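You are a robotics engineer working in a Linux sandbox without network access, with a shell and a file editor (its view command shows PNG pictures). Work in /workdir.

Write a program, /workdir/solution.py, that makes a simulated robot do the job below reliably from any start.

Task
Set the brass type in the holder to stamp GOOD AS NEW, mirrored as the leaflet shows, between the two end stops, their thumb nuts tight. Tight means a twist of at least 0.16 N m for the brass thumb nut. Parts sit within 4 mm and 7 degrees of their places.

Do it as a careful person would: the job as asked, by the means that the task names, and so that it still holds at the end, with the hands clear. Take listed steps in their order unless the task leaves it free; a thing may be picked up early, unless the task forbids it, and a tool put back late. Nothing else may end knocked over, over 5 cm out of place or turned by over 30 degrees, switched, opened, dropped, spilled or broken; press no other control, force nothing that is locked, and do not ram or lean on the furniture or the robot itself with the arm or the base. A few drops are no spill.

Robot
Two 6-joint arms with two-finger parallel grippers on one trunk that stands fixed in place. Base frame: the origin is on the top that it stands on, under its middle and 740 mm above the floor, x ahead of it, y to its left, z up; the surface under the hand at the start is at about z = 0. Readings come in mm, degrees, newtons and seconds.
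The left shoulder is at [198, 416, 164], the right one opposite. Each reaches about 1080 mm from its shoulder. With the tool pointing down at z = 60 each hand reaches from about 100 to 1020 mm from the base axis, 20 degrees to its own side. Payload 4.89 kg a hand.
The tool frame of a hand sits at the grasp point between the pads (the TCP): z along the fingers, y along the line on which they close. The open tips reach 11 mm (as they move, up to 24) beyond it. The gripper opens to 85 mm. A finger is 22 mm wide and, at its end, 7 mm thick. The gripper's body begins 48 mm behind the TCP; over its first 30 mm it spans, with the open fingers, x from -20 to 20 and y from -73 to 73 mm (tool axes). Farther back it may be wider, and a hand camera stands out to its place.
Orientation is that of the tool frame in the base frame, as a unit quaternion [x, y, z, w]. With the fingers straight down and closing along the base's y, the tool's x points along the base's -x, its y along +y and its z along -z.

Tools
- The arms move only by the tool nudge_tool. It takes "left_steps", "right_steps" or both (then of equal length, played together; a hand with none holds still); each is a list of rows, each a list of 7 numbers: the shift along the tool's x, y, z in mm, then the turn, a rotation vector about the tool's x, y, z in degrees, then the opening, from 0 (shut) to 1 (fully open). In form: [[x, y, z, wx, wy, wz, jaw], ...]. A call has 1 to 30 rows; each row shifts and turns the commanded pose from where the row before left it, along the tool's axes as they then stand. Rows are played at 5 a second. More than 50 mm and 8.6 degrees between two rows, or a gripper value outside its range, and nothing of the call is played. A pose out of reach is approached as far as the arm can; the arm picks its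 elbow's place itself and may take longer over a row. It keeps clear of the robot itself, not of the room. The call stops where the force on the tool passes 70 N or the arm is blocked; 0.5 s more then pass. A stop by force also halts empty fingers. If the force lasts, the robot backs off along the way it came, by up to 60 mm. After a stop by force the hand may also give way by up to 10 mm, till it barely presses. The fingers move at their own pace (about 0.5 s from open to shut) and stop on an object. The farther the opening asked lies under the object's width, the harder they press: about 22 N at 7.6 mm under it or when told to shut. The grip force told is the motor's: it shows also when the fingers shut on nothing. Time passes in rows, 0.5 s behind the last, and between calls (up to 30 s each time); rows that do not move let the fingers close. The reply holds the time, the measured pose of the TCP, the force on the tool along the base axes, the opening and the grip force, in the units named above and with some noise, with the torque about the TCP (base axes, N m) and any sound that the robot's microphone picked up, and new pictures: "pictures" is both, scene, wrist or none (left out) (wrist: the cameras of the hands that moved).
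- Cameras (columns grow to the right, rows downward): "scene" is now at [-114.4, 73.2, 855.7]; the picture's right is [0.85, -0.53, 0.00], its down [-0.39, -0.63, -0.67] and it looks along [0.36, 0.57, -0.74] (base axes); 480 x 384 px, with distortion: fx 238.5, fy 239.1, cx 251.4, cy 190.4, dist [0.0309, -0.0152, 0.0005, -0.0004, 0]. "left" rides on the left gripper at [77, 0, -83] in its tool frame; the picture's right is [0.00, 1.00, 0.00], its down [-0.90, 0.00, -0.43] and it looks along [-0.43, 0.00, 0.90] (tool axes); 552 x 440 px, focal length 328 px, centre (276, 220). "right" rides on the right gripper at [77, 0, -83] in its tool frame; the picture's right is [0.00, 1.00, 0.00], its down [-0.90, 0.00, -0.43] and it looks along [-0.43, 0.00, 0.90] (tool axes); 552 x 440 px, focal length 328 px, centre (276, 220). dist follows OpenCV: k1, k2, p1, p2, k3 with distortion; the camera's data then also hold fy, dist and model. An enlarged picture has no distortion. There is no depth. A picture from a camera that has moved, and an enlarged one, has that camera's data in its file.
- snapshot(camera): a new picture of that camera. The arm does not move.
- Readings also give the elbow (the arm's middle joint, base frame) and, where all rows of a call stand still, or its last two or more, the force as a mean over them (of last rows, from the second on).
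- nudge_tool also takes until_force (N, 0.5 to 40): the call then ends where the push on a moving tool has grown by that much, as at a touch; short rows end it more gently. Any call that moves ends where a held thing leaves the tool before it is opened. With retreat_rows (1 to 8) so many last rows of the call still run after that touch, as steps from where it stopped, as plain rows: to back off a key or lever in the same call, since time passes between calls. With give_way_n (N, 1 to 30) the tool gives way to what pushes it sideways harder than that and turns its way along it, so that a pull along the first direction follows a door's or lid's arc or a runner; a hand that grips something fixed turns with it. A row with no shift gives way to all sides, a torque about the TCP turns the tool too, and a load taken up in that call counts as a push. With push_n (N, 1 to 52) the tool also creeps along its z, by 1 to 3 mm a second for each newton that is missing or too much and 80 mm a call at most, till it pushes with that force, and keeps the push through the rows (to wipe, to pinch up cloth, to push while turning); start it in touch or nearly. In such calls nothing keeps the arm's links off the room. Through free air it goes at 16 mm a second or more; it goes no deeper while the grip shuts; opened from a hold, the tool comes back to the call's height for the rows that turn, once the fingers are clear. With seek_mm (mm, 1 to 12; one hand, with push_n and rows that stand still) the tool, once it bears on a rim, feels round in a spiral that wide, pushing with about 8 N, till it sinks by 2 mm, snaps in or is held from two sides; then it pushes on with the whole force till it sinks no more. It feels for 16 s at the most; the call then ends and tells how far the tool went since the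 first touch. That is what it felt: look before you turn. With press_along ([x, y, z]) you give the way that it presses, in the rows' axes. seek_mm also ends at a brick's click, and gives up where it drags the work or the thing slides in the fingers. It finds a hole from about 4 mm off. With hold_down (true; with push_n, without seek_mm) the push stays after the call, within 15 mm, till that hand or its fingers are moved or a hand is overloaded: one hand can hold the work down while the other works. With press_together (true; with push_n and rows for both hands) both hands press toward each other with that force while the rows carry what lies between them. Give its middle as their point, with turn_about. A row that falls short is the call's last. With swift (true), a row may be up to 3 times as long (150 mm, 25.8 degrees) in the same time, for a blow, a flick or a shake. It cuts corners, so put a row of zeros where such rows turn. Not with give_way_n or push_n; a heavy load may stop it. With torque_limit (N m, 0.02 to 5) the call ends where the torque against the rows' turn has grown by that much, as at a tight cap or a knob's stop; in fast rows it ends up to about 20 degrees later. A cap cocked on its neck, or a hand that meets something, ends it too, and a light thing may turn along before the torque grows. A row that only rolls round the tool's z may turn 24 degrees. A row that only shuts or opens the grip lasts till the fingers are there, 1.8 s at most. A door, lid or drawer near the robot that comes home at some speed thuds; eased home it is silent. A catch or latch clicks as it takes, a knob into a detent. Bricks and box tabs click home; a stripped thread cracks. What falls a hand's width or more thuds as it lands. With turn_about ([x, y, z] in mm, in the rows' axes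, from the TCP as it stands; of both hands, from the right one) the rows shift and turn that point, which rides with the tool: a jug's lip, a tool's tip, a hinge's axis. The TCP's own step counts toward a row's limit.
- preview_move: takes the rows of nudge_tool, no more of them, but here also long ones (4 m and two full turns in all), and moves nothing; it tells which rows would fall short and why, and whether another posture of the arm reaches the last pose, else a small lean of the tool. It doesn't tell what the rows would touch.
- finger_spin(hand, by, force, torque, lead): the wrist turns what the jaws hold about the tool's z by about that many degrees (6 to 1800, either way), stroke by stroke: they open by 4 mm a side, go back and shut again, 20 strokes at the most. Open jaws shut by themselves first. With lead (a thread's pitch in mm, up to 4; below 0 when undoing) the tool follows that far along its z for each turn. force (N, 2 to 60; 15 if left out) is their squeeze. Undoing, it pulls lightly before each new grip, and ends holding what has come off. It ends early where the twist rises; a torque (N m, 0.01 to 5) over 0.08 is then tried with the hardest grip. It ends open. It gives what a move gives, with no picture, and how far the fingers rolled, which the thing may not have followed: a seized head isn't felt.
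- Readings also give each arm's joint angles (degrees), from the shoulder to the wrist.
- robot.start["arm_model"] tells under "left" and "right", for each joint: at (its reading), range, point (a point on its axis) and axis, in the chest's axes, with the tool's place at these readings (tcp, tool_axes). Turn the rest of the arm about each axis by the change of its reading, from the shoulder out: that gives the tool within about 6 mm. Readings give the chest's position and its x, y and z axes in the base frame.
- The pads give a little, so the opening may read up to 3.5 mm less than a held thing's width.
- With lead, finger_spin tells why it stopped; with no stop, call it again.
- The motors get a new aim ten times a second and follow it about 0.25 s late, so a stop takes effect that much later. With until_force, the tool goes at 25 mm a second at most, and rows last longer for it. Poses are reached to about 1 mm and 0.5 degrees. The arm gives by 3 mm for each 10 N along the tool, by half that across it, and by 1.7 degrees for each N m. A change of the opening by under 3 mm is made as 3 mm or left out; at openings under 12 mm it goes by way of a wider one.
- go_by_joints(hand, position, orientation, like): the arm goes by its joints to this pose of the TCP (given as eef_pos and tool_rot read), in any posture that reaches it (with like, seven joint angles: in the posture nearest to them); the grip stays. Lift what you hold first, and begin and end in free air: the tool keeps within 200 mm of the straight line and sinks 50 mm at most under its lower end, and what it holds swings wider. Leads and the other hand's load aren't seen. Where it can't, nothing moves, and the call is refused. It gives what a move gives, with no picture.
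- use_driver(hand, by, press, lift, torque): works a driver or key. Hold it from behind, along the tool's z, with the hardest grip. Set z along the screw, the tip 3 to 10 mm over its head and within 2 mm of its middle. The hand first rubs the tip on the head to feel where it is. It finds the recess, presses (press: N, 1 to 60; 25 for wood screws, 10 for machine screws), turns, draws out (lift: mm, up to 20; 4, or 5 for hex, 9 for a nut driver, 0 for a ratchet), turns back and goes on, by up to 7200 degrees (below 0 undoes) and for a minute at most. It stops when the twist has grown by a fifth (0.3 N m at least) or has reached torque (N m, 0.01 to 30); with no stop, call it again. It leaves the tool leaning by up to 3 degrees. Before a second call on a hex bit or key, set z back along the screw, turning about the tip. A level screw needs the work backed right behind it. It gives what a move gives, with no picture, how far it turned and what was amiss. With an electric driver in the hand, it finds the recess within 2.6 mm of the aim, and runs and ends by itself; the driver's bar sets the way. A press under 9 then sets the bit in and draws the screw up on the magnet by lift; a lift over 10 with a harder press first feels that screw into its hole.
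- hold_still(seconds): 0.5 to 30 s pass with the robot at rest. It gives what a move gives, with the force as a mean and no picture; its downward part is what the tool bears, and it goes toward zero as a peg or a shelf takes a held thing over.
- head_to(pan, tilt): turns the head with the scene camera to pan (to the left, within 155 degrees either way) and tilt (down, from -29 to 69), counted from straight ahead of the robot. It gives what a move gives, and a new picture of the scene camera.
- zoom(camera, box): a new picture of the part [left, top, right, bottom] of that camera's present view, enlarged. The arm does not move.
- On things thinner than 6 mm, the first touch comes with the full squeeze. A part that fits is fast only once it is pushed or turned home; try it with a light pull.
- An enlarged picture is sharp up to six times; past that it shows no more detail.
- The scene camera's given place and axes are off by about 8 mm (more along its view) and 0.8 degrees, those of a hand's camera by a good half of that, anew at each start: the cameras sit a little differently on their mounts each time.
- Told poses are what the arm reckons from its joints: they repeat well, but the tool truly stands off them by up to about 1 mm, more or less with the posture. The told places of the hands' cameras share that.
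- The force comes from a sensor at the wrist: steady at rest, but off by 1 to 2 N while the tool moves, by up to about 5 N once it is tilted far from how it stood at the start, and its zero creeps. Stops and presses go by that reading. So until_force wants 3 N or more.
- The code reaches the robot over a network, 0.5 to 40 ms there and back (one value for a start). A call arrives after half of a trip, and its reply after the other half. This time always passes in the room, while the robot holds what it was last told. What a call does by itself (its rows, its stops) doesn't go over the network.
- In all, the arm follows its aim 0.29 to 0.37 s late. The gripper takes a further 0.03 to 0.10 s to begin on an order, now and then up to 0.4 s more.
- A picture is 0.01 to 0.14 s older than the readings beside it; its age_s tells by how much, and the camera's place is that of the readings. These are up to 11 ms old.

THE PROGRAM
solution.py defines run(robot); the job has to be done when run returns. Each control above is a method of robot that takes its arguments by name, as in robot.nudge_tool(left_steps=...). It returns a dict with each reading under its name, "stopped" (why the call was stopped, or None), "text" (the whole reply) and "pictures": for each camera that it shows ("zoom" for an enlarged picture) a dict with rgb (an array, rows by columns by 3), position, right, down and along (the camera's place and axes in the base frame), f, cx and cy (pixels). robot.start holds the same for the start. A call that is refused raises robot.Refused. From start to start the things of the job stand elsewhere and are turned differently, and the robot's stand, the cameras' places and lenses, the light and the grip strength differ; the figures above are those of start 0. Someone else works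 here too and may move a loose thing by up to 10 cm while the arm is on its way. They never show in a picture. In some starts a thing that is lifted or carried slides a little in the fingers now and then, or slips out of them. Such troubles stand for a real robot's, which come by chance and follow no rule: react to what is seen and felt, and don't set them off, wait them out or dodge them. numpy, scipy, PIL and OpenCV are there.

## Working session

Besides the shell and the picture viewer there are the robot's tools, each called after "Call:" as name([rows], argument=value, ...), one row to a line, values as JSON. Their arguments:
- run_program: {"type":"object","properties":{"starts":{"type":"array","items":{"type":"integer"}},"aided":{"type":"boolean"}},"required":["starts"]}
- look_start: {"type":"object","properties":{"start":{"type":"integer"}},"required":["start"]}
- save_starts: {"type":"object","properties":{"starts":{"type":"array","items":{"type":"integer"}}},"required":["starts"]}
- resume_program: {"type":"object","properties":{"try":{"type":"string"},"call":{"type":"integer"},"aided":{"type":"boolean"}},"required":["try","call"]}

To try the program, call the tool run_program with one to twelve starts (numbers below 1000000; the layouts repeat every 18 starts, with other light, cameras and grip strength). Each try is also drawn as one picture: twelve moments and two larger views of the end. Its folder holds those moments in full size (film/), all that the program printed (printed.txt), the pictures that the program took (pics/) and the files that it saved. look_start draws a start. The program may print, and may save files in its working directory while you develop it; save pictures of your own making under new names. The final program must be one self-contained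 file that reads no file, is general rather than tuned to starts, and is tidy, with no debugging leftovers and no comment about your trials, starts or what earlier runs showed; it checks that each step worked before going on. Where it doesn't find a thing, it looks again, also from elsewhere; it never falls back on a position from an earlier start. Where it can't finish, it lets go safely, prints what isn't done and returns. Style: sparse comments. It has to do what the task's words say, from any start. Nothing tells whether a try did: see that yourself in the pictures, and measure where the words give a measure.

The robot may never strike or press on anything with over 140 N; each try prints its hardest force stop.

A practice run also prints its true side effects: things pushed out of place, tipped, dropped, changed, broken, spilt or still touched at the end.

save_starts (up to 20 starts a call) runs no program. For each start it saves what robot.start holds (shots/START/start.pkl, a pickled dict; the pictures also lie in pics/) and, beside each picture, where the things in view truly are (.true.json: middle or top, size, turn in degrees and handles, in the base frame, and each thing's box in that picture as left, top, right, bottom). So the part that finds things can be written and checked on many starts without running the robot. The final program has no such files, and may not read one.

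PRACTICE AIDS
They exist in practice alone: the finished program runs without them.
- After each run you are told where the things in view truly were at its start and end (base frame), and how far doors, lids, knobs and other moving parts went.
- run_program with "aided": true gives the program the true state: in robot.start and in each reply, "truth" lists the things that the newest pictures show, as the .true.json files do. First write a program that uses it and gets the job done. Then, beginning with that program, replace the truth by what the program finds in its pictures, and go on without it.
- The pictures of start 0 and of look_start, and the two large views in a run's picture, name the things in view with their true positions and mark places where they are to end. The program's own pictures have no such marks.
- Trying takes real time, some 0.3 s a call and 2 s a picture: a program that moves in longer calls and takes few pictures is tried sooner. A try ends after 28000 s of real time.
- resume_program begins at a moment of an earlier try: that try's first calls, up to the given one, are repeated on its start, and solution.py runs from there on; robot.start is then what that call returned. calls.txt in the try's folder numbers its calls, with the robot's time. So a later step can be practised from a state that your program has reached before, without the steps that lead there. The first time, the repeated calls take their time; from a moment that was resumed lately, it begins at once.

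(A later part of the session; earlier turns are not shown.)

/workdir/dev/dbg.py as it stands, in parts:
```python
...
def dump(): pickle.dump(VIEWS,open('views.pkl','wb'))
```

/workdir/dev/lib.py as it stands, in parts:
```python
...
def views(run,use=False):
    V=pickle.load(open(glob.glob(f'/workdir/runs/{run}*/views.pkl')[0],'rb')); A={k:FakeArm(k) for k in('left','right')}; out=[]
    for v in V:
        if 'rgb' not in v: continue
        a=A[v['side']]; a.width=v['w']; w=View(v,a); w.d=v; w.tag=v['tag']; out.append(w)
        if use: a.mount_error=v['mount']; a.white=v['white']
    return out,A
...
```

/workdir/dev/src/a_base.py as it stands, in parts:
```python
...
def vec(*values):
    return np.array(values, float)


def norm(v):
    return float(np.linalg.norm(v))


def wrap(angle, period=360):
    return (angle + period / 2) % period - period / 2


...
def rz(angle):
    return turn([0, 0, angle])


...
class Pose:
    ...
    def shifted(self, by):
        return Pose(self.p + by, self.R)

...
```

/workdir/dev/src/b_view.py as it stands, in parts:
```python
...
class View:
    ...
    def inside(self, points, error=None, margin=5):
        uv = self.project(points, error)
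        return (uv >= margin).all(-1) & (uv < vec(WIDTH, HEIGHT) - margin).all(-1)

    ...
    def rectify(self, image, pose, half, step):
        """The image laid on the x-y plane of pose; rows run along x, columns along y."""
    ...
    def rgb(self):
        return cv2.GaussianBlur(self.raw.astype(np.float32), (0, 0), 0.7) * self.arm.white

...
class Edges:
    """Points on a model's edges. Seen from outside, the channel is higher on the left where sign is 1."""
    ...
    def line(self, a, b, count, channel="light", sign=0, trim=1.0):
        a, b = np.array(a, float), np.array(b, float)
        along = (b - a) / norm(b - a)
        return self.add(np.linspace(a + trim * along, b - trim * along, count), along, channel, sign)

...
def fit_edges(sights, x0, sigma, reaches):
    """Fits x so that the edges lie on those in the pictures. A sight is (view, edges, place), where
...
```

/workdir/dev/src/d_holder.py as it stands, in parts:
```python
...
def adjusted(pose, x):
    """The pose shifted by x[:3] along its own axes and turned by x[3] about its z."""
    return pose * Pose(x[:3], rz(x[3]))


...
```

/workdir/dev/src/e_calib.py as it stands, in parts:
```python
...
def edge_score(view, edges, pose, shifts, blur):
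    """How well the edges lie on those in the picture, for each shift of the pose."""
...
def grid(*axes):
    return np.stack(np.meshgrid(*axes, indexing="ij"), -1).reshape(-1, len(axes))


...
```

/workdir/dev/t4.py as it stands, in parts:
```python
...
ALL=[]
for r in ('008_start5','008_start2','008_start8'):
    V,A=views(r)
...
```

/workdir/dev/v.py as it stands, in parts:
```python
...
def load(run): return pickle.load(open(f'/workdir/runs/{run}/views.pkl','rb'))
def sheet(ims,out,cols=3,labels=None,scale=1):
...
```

```bash
cd /workdir/dev; cat src/c_arm.py src/d_holder.py src/e_calib.py
```

```text
# ---------------------------------------------------------------- arms

CARRY_Z, HIGH_Z = 105, 370
FOCAL = 327.5


class Arm:
    def __init__(self, robot, side):
        self.robot, self.side = robot, side
        self.outward = 1 if side == "left" else -1
        model = robot.start["arm_model"][side]
        chest = Pose(robot.start["chest position"], np.array(robot.start["chest axes"]).T)
        used = [i for i, (low, high) in enumerate(model["range"]) if high > low]
        self.used = used
        self.q_model = np.array(model["at"])[used]
        self.limits = np.array(model["range"])[used]
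        self.axes = np.array(model["axis"])[used] @ chest.R.T
        self.pivots = chest(model["point"])[used]
        self.base = self.pivots[0, :2]
        self.read(robot.start)
        self.tool_model = self.pose
        self.jaw = min(self.width / 85, 1.0)
        self.mount_error = np.zeros(6)
        self.white = np.ones(3, np.float32)
        self.calibrated = self.parked = False
        self.holder_seen = {}

    def read(self, reply):
        side = self.side
        self.pose = Pose(reply[side + "_eef_pos"], Rotation.from_quat(reply[side + "_tool_rot"]).as_matrix())
        self.force = np.array(reply[side + "_contact_force"], float)
        self.torque = np.array(reply[side + "_ft_torque"], float)
        self.width = float(reply[side + "_grip_width"])
        self.q = np.array(reply[side + "_joint angles"], float)[self.used]
        self.reply = reply
        return reply

    @property
    def flipped(self):
        return bool(self.q[4] < 0)

    def forward(self, q):
        pose, axes, pivots = Pose(), [], []
        for axis, pivot, angle in zip(self.axes, self.pivots, q - self.q_model):
            axes.append(pose.R @ axis)
            pivots.append(pose(pivot))
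            R = turn(axis * angle)
            pose = pose * Pose(pivot - R @ pivot, R)
        return pose * self.tool_model, np.array(axes), np.array(pivots)

    def bearing(self, p):
        """The direction of the arm's plane when the upright tool is over p."""
        d = p[:2] - self.base
        return heading(d) + self.outward * np.degrees(np.arcsin(min(134 / norm(d), 0.95)))

    def joints(self, goal, flipped=False):
        """The joint angles for goal, or None when it is out of the arm's range."""
        q = vec(-self.outward * self.bearing(goal.p), 10, 110, -60 if flipped else 120, -90 if flipped else 90, 0)
        q[5] = wrap(self.outward * (yaw_tilt(goal.R)[0] - 180) + q[0] + 180 * flipped)
        for _ in range(25):
            pose, axes, pivots = self.forward(q)
            miss = np.r_[goal.p - pose.p, 200 * cv2.Rodrigues(goal.R @ pose.R.T)[0].ravel()]
            if norm(miss) < 0.5:
                q[5] = wrap(q[5])
                inside = (q > self.limits[:, 0] + 3).all() and (q < self.limits[:, 1] - 3).all()
                return q if inside and q[2] > 14 and (q[4] < 0) == flipped else None
            J = np.vstack([np.cross(axes, pose.p - pivots).T, 200 * axes.T])
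            step = np.degrees(np.linalg.solve(J.T @ J + 25 * np.eye(6), J.T @ miss))
            q = q + step * min(1, 25 / abs(step).max())
        return None

    def rows(self, poses, jaw, start=None):
        last, rows = start or self.pose, []
        for pose in poses:
            step = last.inv() * pose
            rows.append([*step.p.tolist(), *np.degrees(cv2.Rodrigues(step.R)[0].ravel()).tolist(), float(jaw)])
            last = pose
        return rows

    def play(self, poses, settle=2, **options):
        """Moves through the poses, one to a row. Returns why it stopped, or None."""
        poses = list(poses) + [poses[-1]] * settle
        while poses:
            rows = self.rows(divided(self.pose, poses[0], 49, 8.5)[:-1] + poses, self.jaw)
            poses = poses[30 - (len(rows) - len(poses)):]
            stopped = self.read(self.robot.nudge_tool(**{self.side + "_steps": rows[:30]}, **options))["stopped"]
            if stopped:
                return stopped
        return None

    def move(self, goal, step=40, settle=2, **options):
        return self.play(divided(self.pose, goal, step, 8), settle, **options)

    def set_opening(self, opening):
        self.jaw = float(np.clip(opening / 85, 0, 1))
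        self.play([self.pose], settle=3)

    def rest(self, seconds=0.5):
        self.read(self.robot.hold_still(seconds=seconds))

    def route(self, start, goal, roll, detour=0):
        """Poses from start to goal that keep round the bases and the mast and unwind the wrist."""
        a, b = start.p, goal.p
        s = np.linspace(0, 1, 60)[:, None]
        for bulge in range(0, 200, 20):
            line = a + (b - a) * s + np.sin(np.pi * s) * vec(bulge + detour, 0, 0)
            if all(np.linalg.norm(line[:, :2] - c, axis=1).min() > min(r, norm(a[:2] - c), norm(b[:2] - c)) - 1
                   for c, r in ((self.base, 260), (vec(0, 0), 210), (self.base * [1, -1], 220))):
                break
        (yaw0, tilt0), (yaw1, tilt1) = yaw_tilt(start.R), yaw_tilt(goal.R)
        twist = wrap(yaw1 - self.bearing(b) - yaw0 + self.bearing(a))
        twist += 360 * round((self.outward * roll - twist) / 360)
        poses = [Pose(p, tool_axes(yaw0 - self.bearing(a) + self.bearing(p) + twist * k, tilt0 + (tilt1 - tilt0) * k))
                 for p, k in zip(line, s[:, 0])]
        return thinned(poses)

    def path(self, goal, level=CARRY_Z, detour=0, start=None):
        """Up to the level, across and down to goal. None when goal is out of range."""
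        q0 = self.q if start is None else self.joints(start, self.flipped)
        q1 = self.joints(goal, self.flipped)
        if q0 is None or q1 is None:
            return None
        start = start or self.pose
        a, b = start.at_height(max(start.p[2], level)), goal.at_height(max(goal.p[2], level))
        poses = divided(start, a, 40, 8) if a.p[2] > start.p[2] + 1 else []
        poses += self.route(a, b, q1[5] - q0[5], detour)
        return poses + (divided(b, goal, 40, 8) if b.p[2] > goal.p[2] + 1 else [])

    def allows(self, poses, opening=None):
        """Asks the robot whether it can go through these poses."""
        keep = np.unique(np.linspace(0, len(poses) - 1, 30).round().astype(int))
        rows = self.rows([poses[i] for i in keep], self.jaw if opening is None else opening / 85)
        try:
            return "fall short" not in self.robot.preview_move(**{self.side + "_steps": rows})["text"]
        except self.robot.Refused:
            return False

    def find_path(self, goal, then=(), level=CARRY_Z):
        for detour in (0, 70):
            poses = self.path(goal, level, detour)
            if poses is None or self.allows(poses + list(then)):
                return poses
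        return None

    def travel(self, goal, level=CARRY_Z):
        poses = self.find_path(goal, level=level)
        if poses is None:
            raise Failed(f"the {self.side} arm finds no way to {goal.p.round()}")
        self.follow(poses)

    def follow(self, poses):
        stopped = self.play(poses)
        if not stopped and 1.5 < norm(self.pose.p - poses[-1].p) < 25:
            stopped = self.move(poses[-1])
        if stopped or norm(self.pose.p - poses[-1].p) > 4:
            raise Failed(f"the {self.side} arm fell short of {poses[-1].p.round()}: {stopped}")

    def snap(self):
        return View(self.robot.snapshot(camera=self.side)["pictures"][self.side], self)

    def zoom(self, uv, times):
        half = vec(WIDTH, HEIGHT) / times / 2
        centre = np.clip(uv, half, vec(WIDTH, HEIGHT) - half)
        box = [int(round(v)) for v in (*(centre - half), *(centre + half))]
        return View(self.robot.zoom(camera=self.side, box=box)["pictures"]["zoom"], self)

    def zoom_on(self, point, span):
        """An enlarged picture about span millimetres high, round the point."""
        q = (self.pose * MOUNT * small_move(self.mount_error)).inv()(point)
        uv = vec(WIDTH, HEIGHT) / 2 + FOCAL * q[:2] / max(q[2], 1)
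        return self.zoom(uv, float(np.clip(HEIGHT * q[2] / FOCAL / span, 1.02, 5)))


def divided(start, goal, step, turn_step):
    rotvec = np.degrees(cv2.Rodrigues(start.R.T @ goal.R)[0].ravel())
    n = int(max(1, np.ceil(norm(goal.p - start.p) / step), np.ceil(norm(rotvec) / turn_step)))
    return [Pose(start.p + (goal.p - start.p) * k / n, start.R @ turn(rotvec * k / n)) for k in range(1, n + 1)]


def thinned(poses):
    """As few of the poses as the limits of a row allow."""
    kept = [poses[0]]
    for pose, following in zip(poses[1:], poses[2:]):
        step = kept[-1].inv() * following
        if norm(step.p) > 47 or np.degrees(norm(cv2.Rodrigues(step.R)[0])) > 8.3:
            kept += divided(kept[-1], pose, 47, 8.3)
    return kept[1:] + divided(kept[-1], poses[-1], 47, 8.3)


def looking_at(point, yaw, distance, tilt=0.0, slant=15.0):
    """The tool's pose that has the point at that distance from the camera, slant degrees off the tool's z."""
    ray = vec(-np.sin(np.radians(slant)), 0, np.cos(np.radians(slant)))
    R = tool_axes(yaw, tilt)
    return Pose(point - R @ (MOUNT.p + distance * ray), R)


# ---------------------------------------------------------------- the holder
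# Its frame stands on the bench: x across the channel, away from the red strip; y along it, to the left.

FLOOR_Z, LOW_RAIL_Z, HIGH_RAIL_Z, STUD_Z, STRIP_Z = 22.0, 26.0, 32.0, 43.0, 8.45
STUD_Y, LINE_END, HOLDER_END = 133.3, 95.3, 151.4


def strip_edges():
    corners = [[-33.1, -100, STRIP_Z], [-23, -100, STRIP_Z], [-23, 100, STRIP_Z], [-33.1, 100, STRIP_Z]]
    edges = Edges()
    for i, count in enumerate((8, 30, 8, 30)):
        edges.line(corners[i], corners[(i + 1) % 4], count, "red", 1)
    return edges


def holder_edges():
    edges = strip_edges()
    for s in (-1, 1):
        for x in (12.45, 20.1):
            edges.line([s * x, -LINE_END, HIGH_RAIL_Z], [s * x, LINE_END, HIGH_RAIL_Z], 30)
        for t in (-1, 1):
            edges.circle([s * 28, t * 135, 10.8], 3, 12, sign=1)
            for x in (12.45, 20.1):
                edges.line([s * x, t * (LINE_END + 4), LOW_RAIL_Z], [s * x, t * HOLDER_END, LOW_RAIL_Z], 10)
            for y, z in ((LINE_END, HIGH_RAIL_Z), (HOLDER_END, LOW_RAIL_Z)):
                edges.line([s * 12.45, t * y, z], [s * 20.1, t * y, z], 4)
    return edges


def holder_boxes(holder):
    boxes = [Box.between([-36, -HOLDER_END, 0], [36, HOLDER_END, 8], holder),
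             Box.between([-20, -HOLDER_END, 0], [20, HOLDER_END, FLOOR_Z], holder)]
    for s in (-1, 1):
        boxes += [Box.between([s * 12.5, -HOLDER_END, 0], [s * 20, HOLDER_END, LOW_RAIL_Z - 0.1], holder),
                  Box.between([s * 12.5, -LINE_END, 0], [s * 20, LINE_END, HIGH_RAIL_Z - 0.1], holder),
                  Box.between([-3, s * STUD_Y - 3, 0], [3, s * STUD_Y + 3, STUD_Z], holder)]
    return boxes


def in_sight(view, edges, pose, boxes=()):
    points, eye = pose(edges.points), view.camera().p
    seen = view.shows(points)
    nearer = points + 0.4 * (eye - points) / np.linalg.norm(eye - points, axis=1, keepdims=True)
    for box in boxes:
        seen &= ~box.hides(nearer, eye)
    return edges.where(seen)


def adjusted(pose, x):
    """The pose shifted by x[:3] along its own axes and turned by x[3] about its z."""
    return pose * Pose(x[:3], rz(x[3]))


def spot_holder(view):
    """The holder's pose from its red strip, or None."""
    found = []
    for uv in itertools.chain(*(blobs(view.red > level, 120) for level in (0.2, 0.32))):
        points = view.on_plane(uv, STRIP_Z)[:, :2]
        centre = points.mean(0)
        along = np.linalg.svd(points - centre, full_matrices=False)[2][0]
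        length, width = (points - centre) @ along, (points - centre) @ vec(along[1], -along[0])
        if not (180 < np.ptp(length) < 235 and 5 < np.ptp(width) < 30):
            continue
        centre += along * (length.max() + length.min()) / 2
        for side, shift in itertools.product((0, 180), (24, 28, 32)):
            pose = Pose([*centre, 0], rz(heading(along) - 90 + side)) * Pose([shift, 0, 0])
            for edges, reaches in ((strip_edges(), (8, 5, 3)), (holder_edges(), (1.5, 1.2))):
                sight = (view, in_sight(view, edges, pose, holder_boxes(pose)), lambda x: (adjusted(pose, x), None))
                x, share = fit_edges([sight], np.zeros(4), [9, 9, 6, 3], reaches)
                pose = adjusted(pose, x)
            if len(sight[1].points) > 150:
                found.append((share, pose))
    share, pose = max(found, key=lambda f: f[0], default=(0, None))
    return pose if share > 0.45 else None


# ---------------------------------------------------------------- camera calibration


def pad_edges(opening):
    y, tip = opening / 2 + 0.07, tip_reach(opening) + (0.55 if opening > 60 else 0)
    top = tip - 37.4
    edges = Edges()
    for s in (-1, 1):
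        edges.line([11, s * (y + 6.6), top], [11, s * (y + 6.6), tip - 3], 14)
        edges.line([11, s * (y + 1.55), top], [11, s * (y + 1.55), tip - 3], 14, sign=-s)
        edges.line([11, s * (y + 1.55), top], [11, s * (y + 6.6), top], 6, sign=s, trim=0.7)
        edges.line([-11, s * y, top], [-11, s * y, tip - 4], 14, sign=s)
        edges.line([-7, s * y, tip], [7, s * y, tip], 8, sign=s)
        edges.line([10, s * (y + 0.5), tip - 2], [10, s * (y + 6.6), tip - 2], 6, sign=s)
        edges.line([-11, s * y, top], [-11, s * (y + 2), top], 3, sign=-s, trim=0.5)
    return edges


def edge_score(view, edges, pose, shifts, blur):
    """How well the edges lie on those in the picture, for each shift of the pose."""
    points = pose(edges.points)
    along = view.project(pose(edges.points + 0.1 * edges.tangents)) - view.project(points)
    along /= np.linalg.norm(along, axis=1, keepdims=True) + 1e-9
    width = max(blur * view.scale(points.mean(0)), 1.0)
    across = width * np.column_stack([along[:, 1], -along[:, 0]])
    uv = view.project(points + shifts[:, None])
    score = np.zeros(len(shifts))
    for channel in set(edges.channels):
        rows = edges.channels == channel
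        image = view.blurred(channel, round(width / 2, 1))
        slope = sample(image, uv[:, rows] + across[rows]) - sample(image, uv[:, rows] - across[rows])
        score += np.tanh(np.where(edges.signs[rows] == 0, abs(slope), slope * edges.signs[rows]) / 0.25).sum(1)
    return score / max(len(points), 1)


def grid(*axes):
    return np.stack(np.meshgrid(*axes, indexing="ij"), -1).reshape(-1, len(axes))


def balance_white(view):
    """Gains that make the bench's top a mid grey."""
    pixels = cv2.blur(view.raw.astype(np.float32), (5, 5))[:280:4, ::4].reshape(-1, 3) + 1
    pixels = pixels[pixels.min(1) > np.percentile(pixels.min(1), 50)]
    view.arm.white = (170 / np.median(pixels, 0)).astype(np.float32)


def calibrate(arm):
    """Finds how the camera sits on its mount from the edges of the finger pads. Says whether they matched."""
    arm.mount_error = np.zeros(6)
    arm.set_opening(85)
    balance_white(arm.snap())
    views = [arm.zoom([u, 345], 2.2) for u in (120, WIDTH - 120)]
    arm.set_opening(30)
    views.append(arm.zoom([WIDTH / 2, 330], 1.8))
    arm.mount_error, share = fit_mount(views)
    return share > 0.6


def fit_mount(views):
    near = views[-1]
    shifts = grid(np.arange(-14, 14.1, 1.4), np.arange(-14, 14.1, 1.4), np.arange(-24, 24.1, 3))
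    score = edge_score(near, pad_edges(near.opening), near.tool, -shifts @ near.told.R.T, 1.2)
    first = np.r_[shifts[score.argmax()], 0, 0, 0]
    sights = [(v, pad_edges(v.opening).where(v.inside(v.tool(pad_edges(v.opening).points), first)),
               lambda x, v=v: (v.tool, x)) for v in views]
    x, _ = fit_edges(sights[-1:], first, MOUNT_SIGMA, (1.5, 1.2, 1))
    return fit_edges(sights, np.r_[x[:3], 0, 0, 0], MOUNT_SIGMA, (1.5, 1.2, 1, 0.7, 0.5, 0.4))
```

```bash
cd /workdir/dev; cat dbg.py x1.py lib.py mont.py v.py
```

```text
import pickle, time
VIEWS=[]
def keep(view,tag,**kw):
    VIEWS.append(dict(rgb=view.raw,position=view.told.p,right=view.told.R[:,0],down=view.told.R[:,1],along=view.told.R[:,2],f=view.f,cx=view.centre[0]+.5,cy=view.centre[1]+.5,side=view.arm.side,w=view.opening,tag=tag,mount=view.arm.mount_error.copy(),white=view.arm.white.copy(),**kw)); return view
def dump(): pickle.dump(VIEWS,open('views.pkl','wb'))
def run(robot):
    arms=[Arm(robot,s) for s in ('left','right')]; L,R=arms
    truth={}
    for A in arms: A.move(A.pose.at_height(HIGH_Z))
    R.travel(Pose([420,-330,400],tool_axes(180)),HIGH_Z)
    L.travel(Pose([300,120,330],tool_axes(180)))
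    H=spot_holder(keep(L.snap(),'find')); print('holder',H.p,H.yaw)
    for A in arms:
        if A is R: L.travel(Pose([300,700,400],tool_axes(180)),HIGH_Z)
        for yaw,t,d in ((180,0,300),(90,0,260),(135,30,260),(225,-15,260),(270,0,260),(315,0,260),(180,30,240),(270,30,200),(90,30,200)):
            try: A.travel(looking_at(H([0,0,20]),yaw,d,t))
            except Failed as e: print(e); continue
            A.rest(); keep(A.snap(),'cal')
        for s in (-1,1):
            A.travel(looking_at(H([0,s*110,20]),180,180)); A.rest(); keep(A.zoom_on(H([0,s*110,20]),110),'cal')
        A.travel(Pose(H([-70,0,110]),tool_axes(0))); A.rest()
        keep(A.snap(),'fing'); keep(A.zoom([110,345],2.4),'fing'); keep(A.zoom([442,345],2.4),'fing')
        A.set_opening(30); keep(A.zoom([276,330],2),'fing30')
        A.set_opening(0); keep(A.zoom([276,330],2),'fing0')
        A.set_opening(20); A.travel(Pose(H([-70,0,0])*[1,1,0]+[0,0,32],tool_axes(270)))
        st=A.move(A.pose.at_height(18),step=.6,until_force=4); print(A.side,'touch',st,A.pose.p,A.force,A.width)
        A.rest(); print(A.pose.p,A.force); keep(A.snap(),'touch',F=A.force)
        for k in range(3): A.move(A.pose.shifted([0,0,.7])); print(A.pose.p,A.force)
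        A.move(A.pose.at_height(110)); A.set_opening(85)
        if A is R: print(A.reply['text'][-400:])
        T=[t for t in robot.snapshot(camera='scene')['truth'] if 'letter' in t['name']]
        A.travel(Pose([330,A.outward*250+80,280],tool_axes(180))); T+=[t for t in robot.snapshot(camera=A.side)['truth'] if 'letter' in t['name']]
        T={tuple(t['centre']):t for t in T if (t['centre'][1]>100)==(A is L)}
        for t in T.values():
            P=np.array([*t['centre'][:2],31.])
            for yaw in (180,270,90):
                try: A.travel(looking_at(P,yaw,150,slant=5))
                except Failed as e: print(e); continue
                A.rest(); keep(A.zoom_on(P,45),'letter',t=t); break
        if A is R:
            A.travel(Pose(H([20,-290,130]),tool_axes(180))); A.rest(); keep(A.snap(),'board')
    dump()
import glob,pickle,json
exec(''.join(open(f).read() for f in sorted(glob.glob('/workdir/dev/src/*.py'))))
from v import sheet
class FakeArm:
    def __init__(s,side='left'): s.side=side; s.mount_error=np.zeros(6); s.white=np.ones(3,np.float32); s.width=85
def views(run,use=False):
    V=pickle.load(open(glob.glob(f'/workdir/runs/{run}*/views.pkl')[0],'rb')); A={k:FakeArm(k) for k in('left','right')}; out=[]
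    for v in V:
        if 'rgb' not in v: continue
        a=A[v['side']]; a.width=v['w']; w=View(v,a); w.d=v; w.tag=v['tag']; out.append(w)
        if use: a.mount_error=v['mount']; a.white=v['white']
    return out,A
def draw(view,P,im=None,col=(0,255,0),k=1):
    im=cv2.resize(view.raw,None,fx=k,fy=k,interpolation=cv2.INTER_CUBIC) if im is None else im
    for u in (view.project(P)+.5)*k:
        if abs(u).max()<5000: cv2.circle(im,(int(u[0]),int(u[1])),1 if k>1 else 0,col,-1)
    return im
import sys
from PIL import Image, ImageDraw
def mont(files,out,cols=3,scale=1.0):
    ims=[Image.open(f).convert('RGB') for f in files]
    w=max(i.width for i in ims);h=max(i.height for i in ims)
    w=int(w*scale);h=int(h*scale)
    rows=(len(ims)+cols-1)//cols
    M=Image.new('RGB',(w*cols,h*rows))
    for k,(i,f) in enumerate(zip(ims,files)):
        i=i.resize((int(i.width*scale),int(i.height*scale)),Image.LANCZOS)
        ImageDraw.Draw(i).text((3,3),f[-40:],fill=(255,255,0))
        M.paste(i,((k%cols)*w,(k//cols)*h))
    M.save(out)
if __name__=='__main__':
    mont(sys.argv[4:],sys.argv[1],int(sys.argv[2]),float(sys.argv[3]))
import pickle,numpy as np,cv2
from PIL import Image,ImageDraw
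def load(run): return pickle.load(open(f'/workdir/runs/{run}/views.pkl','rb'))
def sheet(ims,out,cols=3,labels=None,scale=1):
    ims=[cv2.resize(i,None,fx=scale,fy=scale,interpolation=cv2.INTER_AREA if scale<1 else cv2.INTER_CUBIC) if scale!=1 else i for i in ims]
    w=max(i.shape[1] for i in ims);h=max(i.shape[0] for i in ims);rows=(len(ims)+cols-1)//cols
    M=Image.new('RGB',(w*cols,h*rows))
    for k,i in enumerate(ims):
        if i.ndim==2: i=np.dstack([i]*3)
        im=Image.fromarray(np.ascontiguousarray(i).astype(np.uint8)); ImageDraw.Draw(im).text((3,3),str(labels[k] if labels else k),fill=(255,255,0)); M.paste(im,((k%cols)*w,(k//cols)*h))
    M.save(out)
```

View /workdir/start0/pics/000_scene.png

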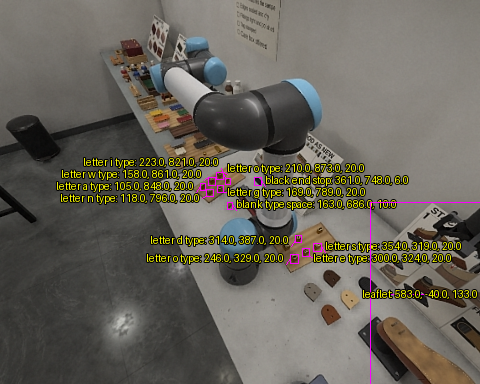

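```bash
cd /workdir; ls shots shots/5 shots/5/pics; python3 -c "
import json
d=json.load(open('shots/5/pics/000_scene.true.json'))
print(json.dumps(d)[:3500])
"; ls runs/008_start5 runs/008_start5/*|head -40
```

```text
shots:
0
1
10
11
12
13
14
15
16
17
2
3
4
5
6
7
8
9

shots/5:
pics
start.pkl

shots/5/pics:
000_left.json
000_left.png
000_left.true.json
000_right.json
000_right.png
000_right.true.json
000_scene.json
000_scene.png
000_scene.true.json
{"time_s": 0.0, "things": [{"name": "letter g type", "centre": [324.0, 355.0, 20.0], "size": [19.0, 21.0, 23.0], "yaw": -92.0, "tilt": 0, "foot_top_z": [8.0, 31.0], "box": [183, 168, 191, 175]}, {"name": "letter o type", "centre": [281.0, -210.0, 20.0], "size": [20.0, 21.0, 23.0], "yaw": -88.0, "tilt": 0, "foot_top_z": [8.0, 31.0], "box": [316, 197, 322, 205]}, {"name": "letter o type", "centre": [374.0, 392.0, 20.0], "size": [20.0, 21.0, 23.0], "yaw": -88.0, "tilt": 0, "foot_top_z": [8.0, 31.0], "box": [179, 156, 185, 164]}, {"name": "letter d type", "centre": [333.0, -153.0, 20.0], "size": [18.0, 21.0, 23.0], "yaw": -88.0, "tilt": 0, "foot_top_z": [8.0, 31.0], "box": [303, 184, 309, 191]}, {"name": "blank type space", "centre": [124.0, 250.0, 10.0], "size": [12.0, 21.0, 19.0], "yaw": -112.0, "tilt": 0, "foot_top_z": [0.0, 19.0], "box": [196, 218, 202, 224]}, {"name": "letter a type", "centre": [257.0, 397.0, 20.0], "size": [17.0, 21.0, 23.0], "yaw": 107.0, "tilt": 0, "foot_top_z": [8.0, 31.0], "box": [169, 180, 175, 187]}, {"name": "letter s type", "centre": [389.0, -205.0, 20.0], "size": [14.0, 21.0, 23.0], "yaw": -88.0, "tilt": 0, "foot_top_z": [8.0, 31.0], "box": [316, 174, 321, 181]}, {"name": "blank type space", "centre": [148.0, -160.0, 10.0], "size": [12.0, 21.0, 19.0], "yaw": 100.0, "tilt": 0, "foot_top_z": [0.0,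 19.0], "box": [302, 229, 306, 235]}, {"name": "letter n type", "centre": [268.0, 334.0, 20.0], "size": [16.0, 21.0, 23.0], "yaw": -88.0, "tilt": 0, "foot_top_z": [8.0, 31.0], "box": [185, 180, 191, 187]}, {"name": "letter e type", "centre": [335.0, -207.0, 20.0], "size": [15.0, 21.0, 23.0], "yaw": -88.0, "tilt": 0, "foot_top_z": [8.0, 31.0], "box": [316, 185, 321, 192]}, {"name": "letter w type", "centre": [320.0, 390.0, 20.0], "size": [24.0, 21.0, 23.0], "yaw": -88.0, "tilt": 0, "foot_top_z": [8.0, 31.0], "box": [174, 168, 183, 174]}, {"name": "black end stop", "centre": [432.0, 1.0, 6.0], "size": [50.0, 21.0, 11.0], "yaw": -120.0, "tilt": 0, "foot_top_z": [0.0, 11.0], "box": [266, 158, 278, 168]}, {"name": "black end stop", "centre": [450.0, 200.0, 6.0], "size": [50.0, 21.0, 11.0], "yaw": 105.0, "tilt": 0, "foot_top_z": [0.0, 11.0], "box": [223, 151, 235, 157]}, {"name": "brass thumb nut", "centre": [433.0, 73.0, 6.0], "size": [23.0, 22.0, 11.0], "yaw": -87.0, "tilt": 0, "foot_top_z": [0.0, 11.0], "box": [253, 158, 258, 164]}, {"name": "brass thumb nut", "centre": [396.0, 183.0, 6.0], "size": [23.0, 22.0, 11.0], "yaw": -50.0, "tilt": 0, "foot_top_z": [0.0, 11.0], "box": [227, 162, 233, 168]}, {"name": "leaflet", "centre": [596.0, 126.0, 133.0], "size": [420.0, 193.0, 265.0], "yaw": -88.0, "tilt": 0, "foot_top_z": [0.0, 265.0], "box": [198, 70, 307, 153]}]}
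runs/008_start5/calls.txt
runs/008_start5/film.png
runs/008_start5/printed.txt
runs/008_start5/solution.py
runs/008_start5/views.pkl

runs/008_start5:
calls.txt
film
film.png
pics
printed.txt
solution.py
views.pkl

runs/008_start5/film:
00_0s.png
01_22s.png
02_35s.png
03_53s.png
04_78s.png
05_96s.png
06_105s.png
07_125s.png
08_150s.png
09_184s.png
10_207s.png
11_229s.png

runs/008_start5/pics:
000_left.json
000_left.png
000_right.json
000_right.png
000_scene.json
000_scene.png
008_left.json
008_left.png
012_left.json
012_left.png
```

```bash
cd /workdir/dev; cat > t5.py <<'E'
from lib import *
V,A=views('008_start8')
cal=pickle.load(open('cal_008_start8.pkl','rb'))
for k in A: A[k].mount_error,A[k].white=cal[k]
L=[v for v in V if v.tag in('letter','board','find')]
print(cal)
for v in L: print(v.tag,v.arm.side,v.f,v.d.get('t',{}).get('name'),v.d.get('t',{}).get('centre'),v.d.get('t',{}).get('yaw'),v.d.get('t',{}).get('size'))
sheet([v.raw for v in L],'m1.png',4,[v.d.get('t',{}).get('name',v.tag) for v in L],0.7)
E
python3 t5.py
```

```text
{'left': (array([-0.25191974, -2.36498884,  6.23353737,  0.17979514, -0.01796609,
        0.10619383]), array([0.96855056, 0.963282  , 0.9810711 ], dtype=float32)), 'right': (array([-1.41795687, -0.56311593, -8.56913118,  0.12219616, -0.2633601 ,
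       -0.03649475]), array([1.0703942, 1.0775863, 1.1050442], dtype=float32))}
find left 327.5 None None None None
letter left 1369.4 letter a type [264.0, 393.0, 20.0] -93.0 [17.0, 21.0, 23.0]
letter left 1369.4 letter w type [305.0, 403.0, 20.0] 138.0 [24.0, 21.0, 23.0]
letter left 1379.8 letter g type [315.0, 336.0, 20.0] -93.0 [19.0, 21.0, 23.0]
letter left 1369.4 letter o type [372.0, 386.0, 20.0] -93.0 [20.0, 21.0, 23.0]
letter left 1372.2 letter n type [261.0, 339.0, 20.0] -93.0 [16.0, 21.0, 23.0]
letter left 1369.4 letter i type [369.0, 333.0, 20.0] -93.0 [12.0, 21.0, 23.0]
letter right 1369.4 letter o type [235.0, -172.0, 20.0] -100.0 [20.0, 21.0, 23.0]
letter right 1369.4 letter d type [297.0, -129.0, 20.0] -100.0 [18.0, 21.0, 23.0]
letter right 1372.2 letter s type [341.0, -191.0, 20.0] -100.0 [14.0, 21.0, 23.0]
letter right 1379.8 letter e type [288.0, -182.0, 20.0] -100.0 [15.0, 21.0, 23.0]
letter right 1359.3 letter m type [244.0, -119.0, 20.0] -100.0 [22.0, 21.0, 23.0]
letter right 1369.4 letter l type [404.0, -148.0, 20.0] -100.0 [13.0, 21.0, 23.0]
board right 327.5 None None None None
```

View /workdir/dev/m1.png

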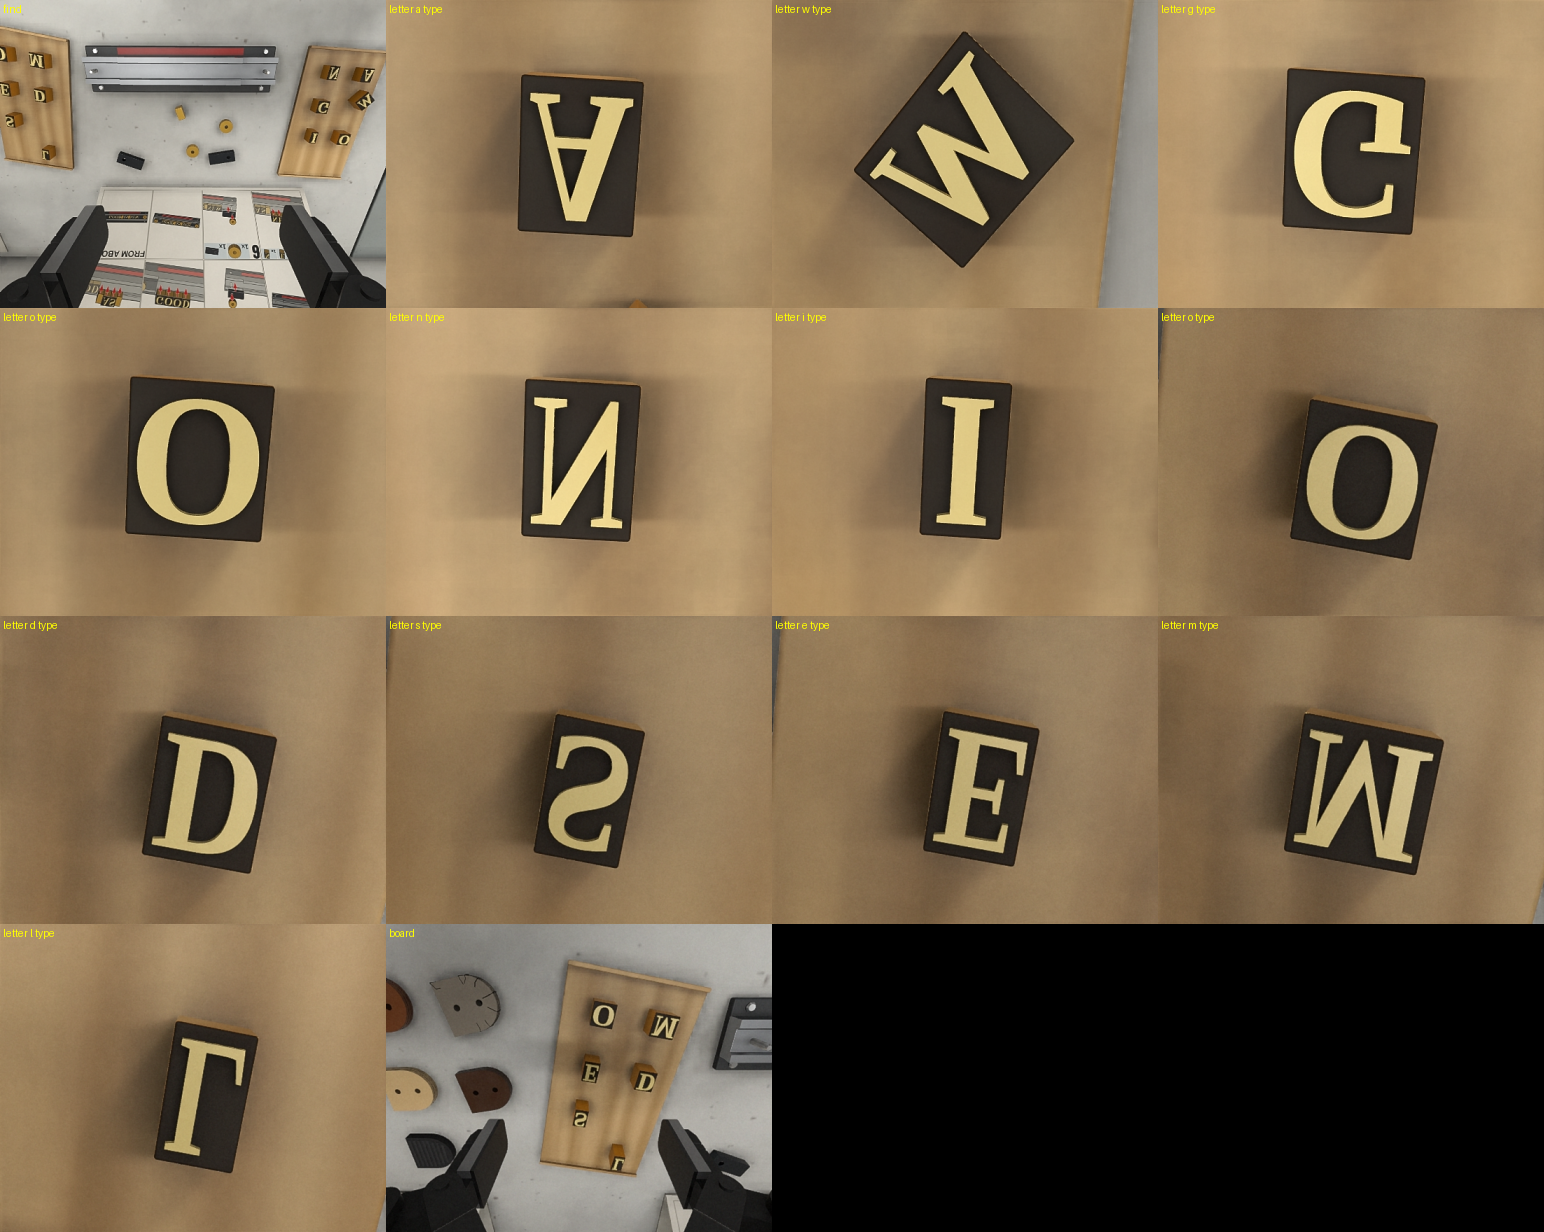

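```bash
cd /workdir/dev; cat > t6.py <<'E'
from lib import *
V=pickle.load(open('/workdir/runs/006_start5/views.pkl','rb'))
print([(i,v.get('tag')) for i,v in enumerate(V)])
print(V[0].keys())
L=[v for v in V if v.get('tag')=='part']
sheet([v['rgb'] for v in L],'m1.png',3,None,0.8)
E
python3 t6.py
```

```text
[(0, 'full'), (1, 'end'), (2, 'full'), (3, 'end'), (4, 'full'), (5, 'end'), (6, 'full'), (7, 'end'), (8, 'full'), (9, 'end'), (10, 'full'), (11, 'end'), (12, 'full'), (13, 'end'), (14, 'full'), (15, 'end'), (16, 'full'), (17, 'end'), (18, 'full'), (19, 'end'), (20, 'full'), (21, 'end'), (22, 'full'), (23, 'end'), (24, 'full'), (25, 'end'), (26, 'full'), (27, 'end'), (28, 'full'), (29, 'end'), (30, 'full'), (31, 'end'), (32, 'full'), (33, 'end'), (34, 'full'), (35, 'end'), (36, 'all'), (37, 'all'), (38, 'all'), (39, 'all'), (40, 'part'), (41, 'part'), (42, 'part'), (43, 'part'), (44, 'part'), (45, 'part')]
dict_keys(['position', 'right', 'down', 'along', 'f', 'cx', 'cy', 'age_s', 'rgb', 'tag', 'side', 'p', 'R', 'w', 'q', 'truth'])
```

View /workdir/dev/m1.png

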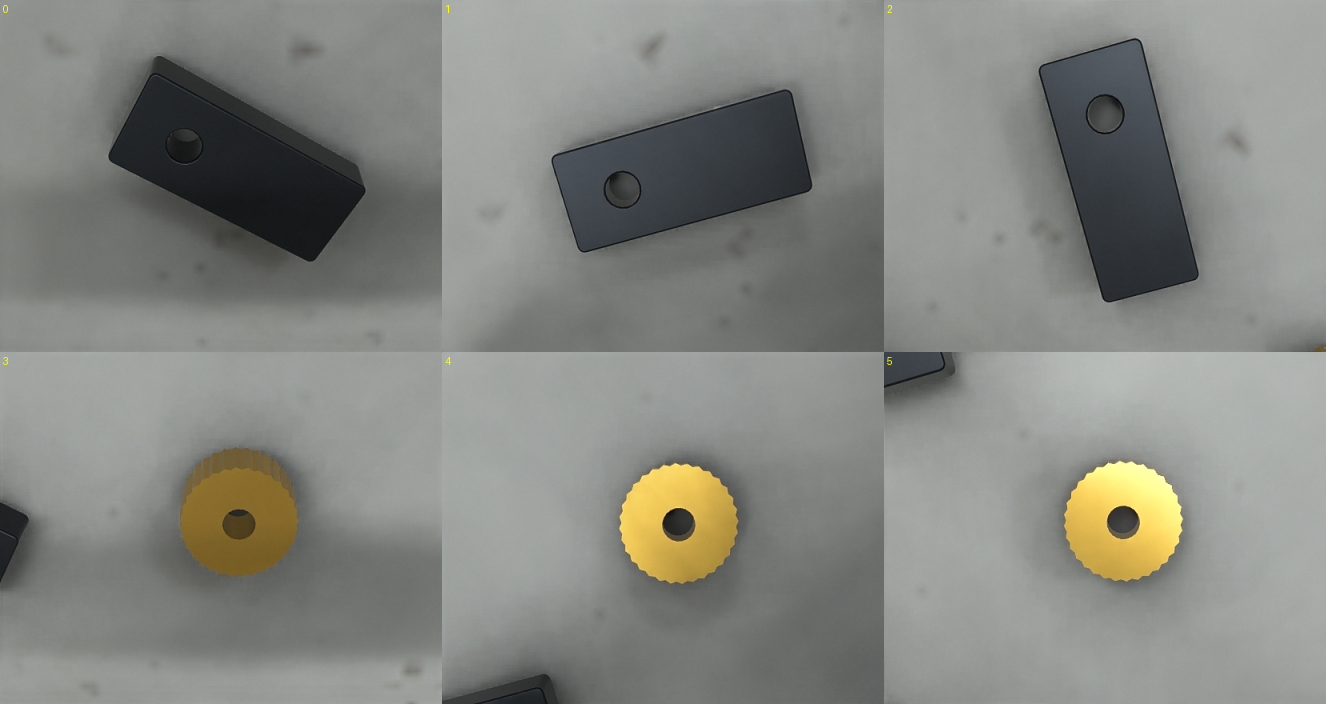

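```bash
cd /workdir/dev
cat > gly.py <<'E'
from lib import *
out={}
ims=[];lab=[]
for run in('008_start8','008_start5','008_start2'):
    V,A=views(run); cal=pickle.load(open(f'cal_{run}.pkl','rb'))
    for k in A: A[k].mount_error,A[k].white=cal[k]
    for v in V:
        if v.tag!='letter': continue
        t=v.d['t']; ch=t['name'].split()[1].upper(); w=t['size'][0]
        pose=Pose([*t['centre'][:2],30.4],rz(t['yaw']+90))
        def ed(w):
            c=[[-10.5,-w/2,0],[10.5,-w/2,0],[10.5,w/2,0],[-10.5,w/2,0]]; e=Edges()
            for i in range(4): e.line(c[i],c[(i+1)%4],20,'light',-1,1.5)
            return e
        sh=grid(np.arange(-4,4.1,.5),np.arange(-4,4.1,.5),[0])
        pose=pose.shifted(sh[edge_score(v,ed(w),pose,sh,.6).argmax()])
        if not v.inside(pose(ed(w).points)).all(): continue
        class P2:
            def __init__(s,x): s.p=adjusted(pose,x); s.k=vec(1,1+x[4]/w,1)
            def __call__(s,P): return s.p(P*s.k)
        x,share=fit_edges([(v,ed(w),lambda x:(P2(x),None))],np.zeros(5),[5,5,5,5,2],(1.2,1,.7,.5,.4,.3))
        p=adjusted(pose,x)
        print(run,v.arm.side,ch,'w %.2f z %.2f share %.2f'%(w+x[4],p.p[2],share),(p.p[:2]-t['centre'][:2]).round(1),round(wrap(p.yaw-90-t['yaw']),1))
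        out.setdefault(ch,[]).append((run,v.rectify(v.raw,p.shifted([0,0,.6]),(13,14),.05),w+x[4]))
pickle.dump(out,open('gly.pkl','wb'))
sheet([o[0][1][::-1,::-1] for o in out.values()],'m1.png',6,list(out),.45)
E
python3 gly.py
```

```text
008_start8 left A w 16.96 z 27.77 share 1.00 [ 0.1 -0.9] -0.5
008_start8 left W w 24.01 z 27.46 share 1.00 [-0.5 -1.2] 0.1
008_start8 left G w 18.97 z 27.58 share 1.00 [-0.  -0.9] -0.5
008_start8 left O w 19.97 z 27.57 share 1.00 [ 0.  -0.5] -0.5
008_start8 left N w 15.97 z 27.76 share 1.00 [ 0.2 -0.6] -0.5
008_start8 left I w 11.94 z 27.58 share 1.00 [-0.3 -1.2] -0.4
008_start8 right O w 19.97 z 29.22 share 1.00 [0.7 0.6] -0.3
008_start8 right D w 17.96 z 29.01 share 1.00 [1.4 0.9] -0.3
008_start8 right S w 13.92 z 29.16 share 1.00 [1.  0.1] -0.3
008_start8 right E w 14.93 z 29.01 share 1.00 [0.9 0.6] -0.3
008_start8 right M w 22.01 z 29.21 share 1.00 [1.6 0.8] -0.3
008_start8 right L w 12.92 z 29.11 share 1.00 [1.  0.5] -0.3
008_start5 left A w 16.98 z 27.87 share 1.00 [-0.5  0.4] 0.3
008_start5 left W w 24.01 z 27.68 share 1.00 [0.2 0.7] 0.0
008_start5 left G w 18.99 z 27.61 share 1.00 [-0.4  1.1] -0.4
008_start5 left O w 19.98 z 27.76 share 1.00 [0.3 1. ] 0.1
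008_start5 left N w 15.97 z 27.75 share 1.00 [0.4 0.9] 0.0
008_start5 left I w 11.94 z 27.75 share 1.00 [0.1 0.9] 0.1
008_start5 right O w 19.99 z 29.52 share 1.00 [-0.5 -1. ] 0.4
008_start5 right D w 17.96 z 29.71 share 1.00 [-0.7 -1.8] 0.3
008_start5 right S w 13.92 z 29.64 share 1.00 [-0.6 -1.7] 0.3
008_start5 right E w 14.94 z 29.66 share 1.00 [-0.6 -1.8] 0.3
008_start5 right M w 22.00 z 29.74 share 1.00 [-0.4 -1. ] 0.4
008_start2 left G w 18.98 z 26.81 share 1.00 [-2.4 -1. ] 0.2
008_start2 left O w 19.97 z 26.59 share 1.00 [-2.3 -1.2] 0.2
008_start2 left A w 16.97 z 26.75 share 1.00 [-2.2 -1.3] 0.2
008_start2 left N w 15.97 z 26.71 share 1.00 [-2.6 -1. ] 0.2
008_start2 left W w 23.99 z 26.73 share 1.00 [-2.2 -1.1] 0.2
008_start2 left I w 11.94 z 26.68 share 1.00 [-2.6 -0.7] 0.2
008_start2 right O w 20.02 z 28.68 share 1.00 [1.2 0. ] -0.2
008_start2 right D w 17.96 z 29.25 share 1.00 [1.9 0. ] 0.1
008_start2 right S w 13.91 z 29.12 share 1.00 [0.9 0.2] 0.1
008_start2 right E w 14.92 z 29.02 share 1.00 [ 1.5 -0.6] 0.1
008_start2 right M w 22.00 z 29.06 share 1.00 [1.6 0.3] 0.1
008_start2 right L w 12.92 z 29.08 share 1.00 [1.5 0.2] 0.1
```

View /workdir/dev/m1.png

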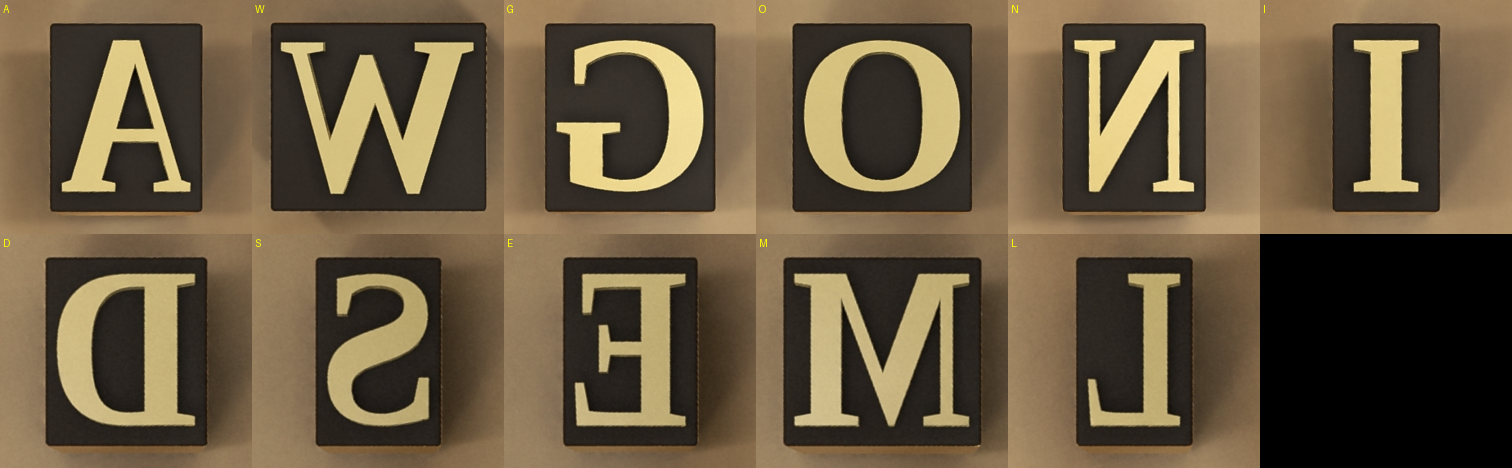

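```bash
cd /workdir/dev; cat > gly2.py <<'E'
from lib import *
WID=dict(G=19,O=20,D=18,A=17,S=14,N=16,E=15,W=24,I=12,L=13,M=22)
def face(w,z=0):
    c=[[-10.5,-w/2,z],[10.5,-w/2,z],[10.5,w/2,z],[-10.5,w/2,z]]; e=Edges()
    for i in range(4): e.line(c[i],c[(i+1)%4],20,'light',-1,1.5)
    return e
V,A=views('008_start8'); cal=pickle.load(open('cal_008_start8.pkl','rb'))
for k in A: A[k].mount_error,A[k].white=cal[k]
P={}
for v in V:
    if v.tag!='letter': continue
    t=v.d['t']; ch=t['name'].split()[1].upper(); w=WID[ch]
    pose=Pose([*t['centre'][:2],28.4],rz(t['yaw']+90))
    sh=grid(np.arange(-4,4.1,.5),np.arange(-4,4.1,.5),[0])
    pose=pose.shifted(sh[edge_score(v,face(w),pose,sh,.6).argmax()])
    x,share=fit_edges([(v,face(w),lambda x:(adjusted(pose,x),None))],np.zeros(4),[5,5,5,5],(1.2,1,.7,.5,.4,.3))
    P.setdefault(ch,(v,adjusted(pose,x)))
def polys(ch,h):
    v,p=P[ch]; im=v.rectify(v.rgb[...,1],p.shifted([0,0,h]),(10,WID[ch]/2-.3),.05)
    hi=cv2.dilate(im,np.ones((25,25))); m=(im>.74*hi)&(im>110)
    cs,hier=cv2.findContours(m.astype(np.uint8),cv2.RETR_CCOMP,cv2.CHAIN_APPROX_NONE)
    n=(np.array(im.shape)-1)/2
    return [(cv2.approxPolyDP(c,2.4,True)[:,0,::-1]-n)*.05 for c in cs if cv2.contourArea(c)>800]
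def glyph(ps,h):
    e=Edges()
    for q in ps:
        for a,b in zip(q,np.roll(q,-1,0)):
            L=norm(b-a)
            if L>1.5: e.line([*a,h],[*b,h],int(L/1.2)+1,'light',1,.6)
    return e
b=[v for v in V if v.tag=='board'][0]
for h in (2,2.5,3):
    r=[]
    for ch in 'DSEML':
        ps=polys(ch,h); p=P[ch][1]
        x,s1=fit_edges([(b,face(WID[ch]),lambda x:(adjusted(p,x),None))],np.zeros(4),[5,5,.01,5],(2,1.5,1.2,1,.7))
        p=adjusted(p,x); g=glyph(ps,h)
        x,s2=fit_edges([(b,g,lambda x:(p.shifted([0,0,x[0]]),None))],np.zeros(1),[5],(1.2,1,.7,.7))
        r.append((round(h+x[0],2),round(s1,2),round(s2,2)))
    print(h,r,[np.vstack(polys(c,h)).min(0).round(2).tolist()+np.vstack(polys(c,h)).max(0).round(2).tolist() for c in 'OIE'])
pickle.dump({h:{c:polys(c,h) for c in WID} for h in (2,2.5,3)},open('polys.pkl','wb'))
E
python3 gly2.py
```

```text
2 [(np.float64(1.68), 0.85, 0.28), (np.float64(1.63), 0.84, 0.39), (np.float64(1.56), 0.94, 0.23), (np.float64(3.01), 1.0, 0.56), (np.float64(2.96), 0.66, 0.35)] [[-8.15, -8.55, 8.3, 8.55], [-8.25, -3.5, 8.3, 3.5], [-8.3, -6.05, 8.3, 6.0]]
2.5 [(np.float64(1.87), 0.85, 0.29), (np.float64(1.81), 0.84, 0.38), (np.float64(2.96), 0.94, 0.33), (np.float64(3.12), 1.0, 0.52), (np.float64(3.08), 0.66, 0.41)] [[-8.3, -8.45, 8.15, 8.5], [-8.3, -3.5, 8.25, 3.5], [-8.3, -6.05, 8.2, 5.9]]
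3 [(np.float64(2.04), 0.85, 0.3), (np.float64(2.04), 0.84, 0.36), (np.float64(3.03), 0.94, 0.31), (np.float64(3.27), 1.0, 0.5), (np.float64(3.11), 0.66, 0.41)] [[-8.3, -8.5, 8.15, 8.45], [-8.3, -3.5, 8.15, 3.45], [-8.35, -6.05, 8.15, 5.9]]
```

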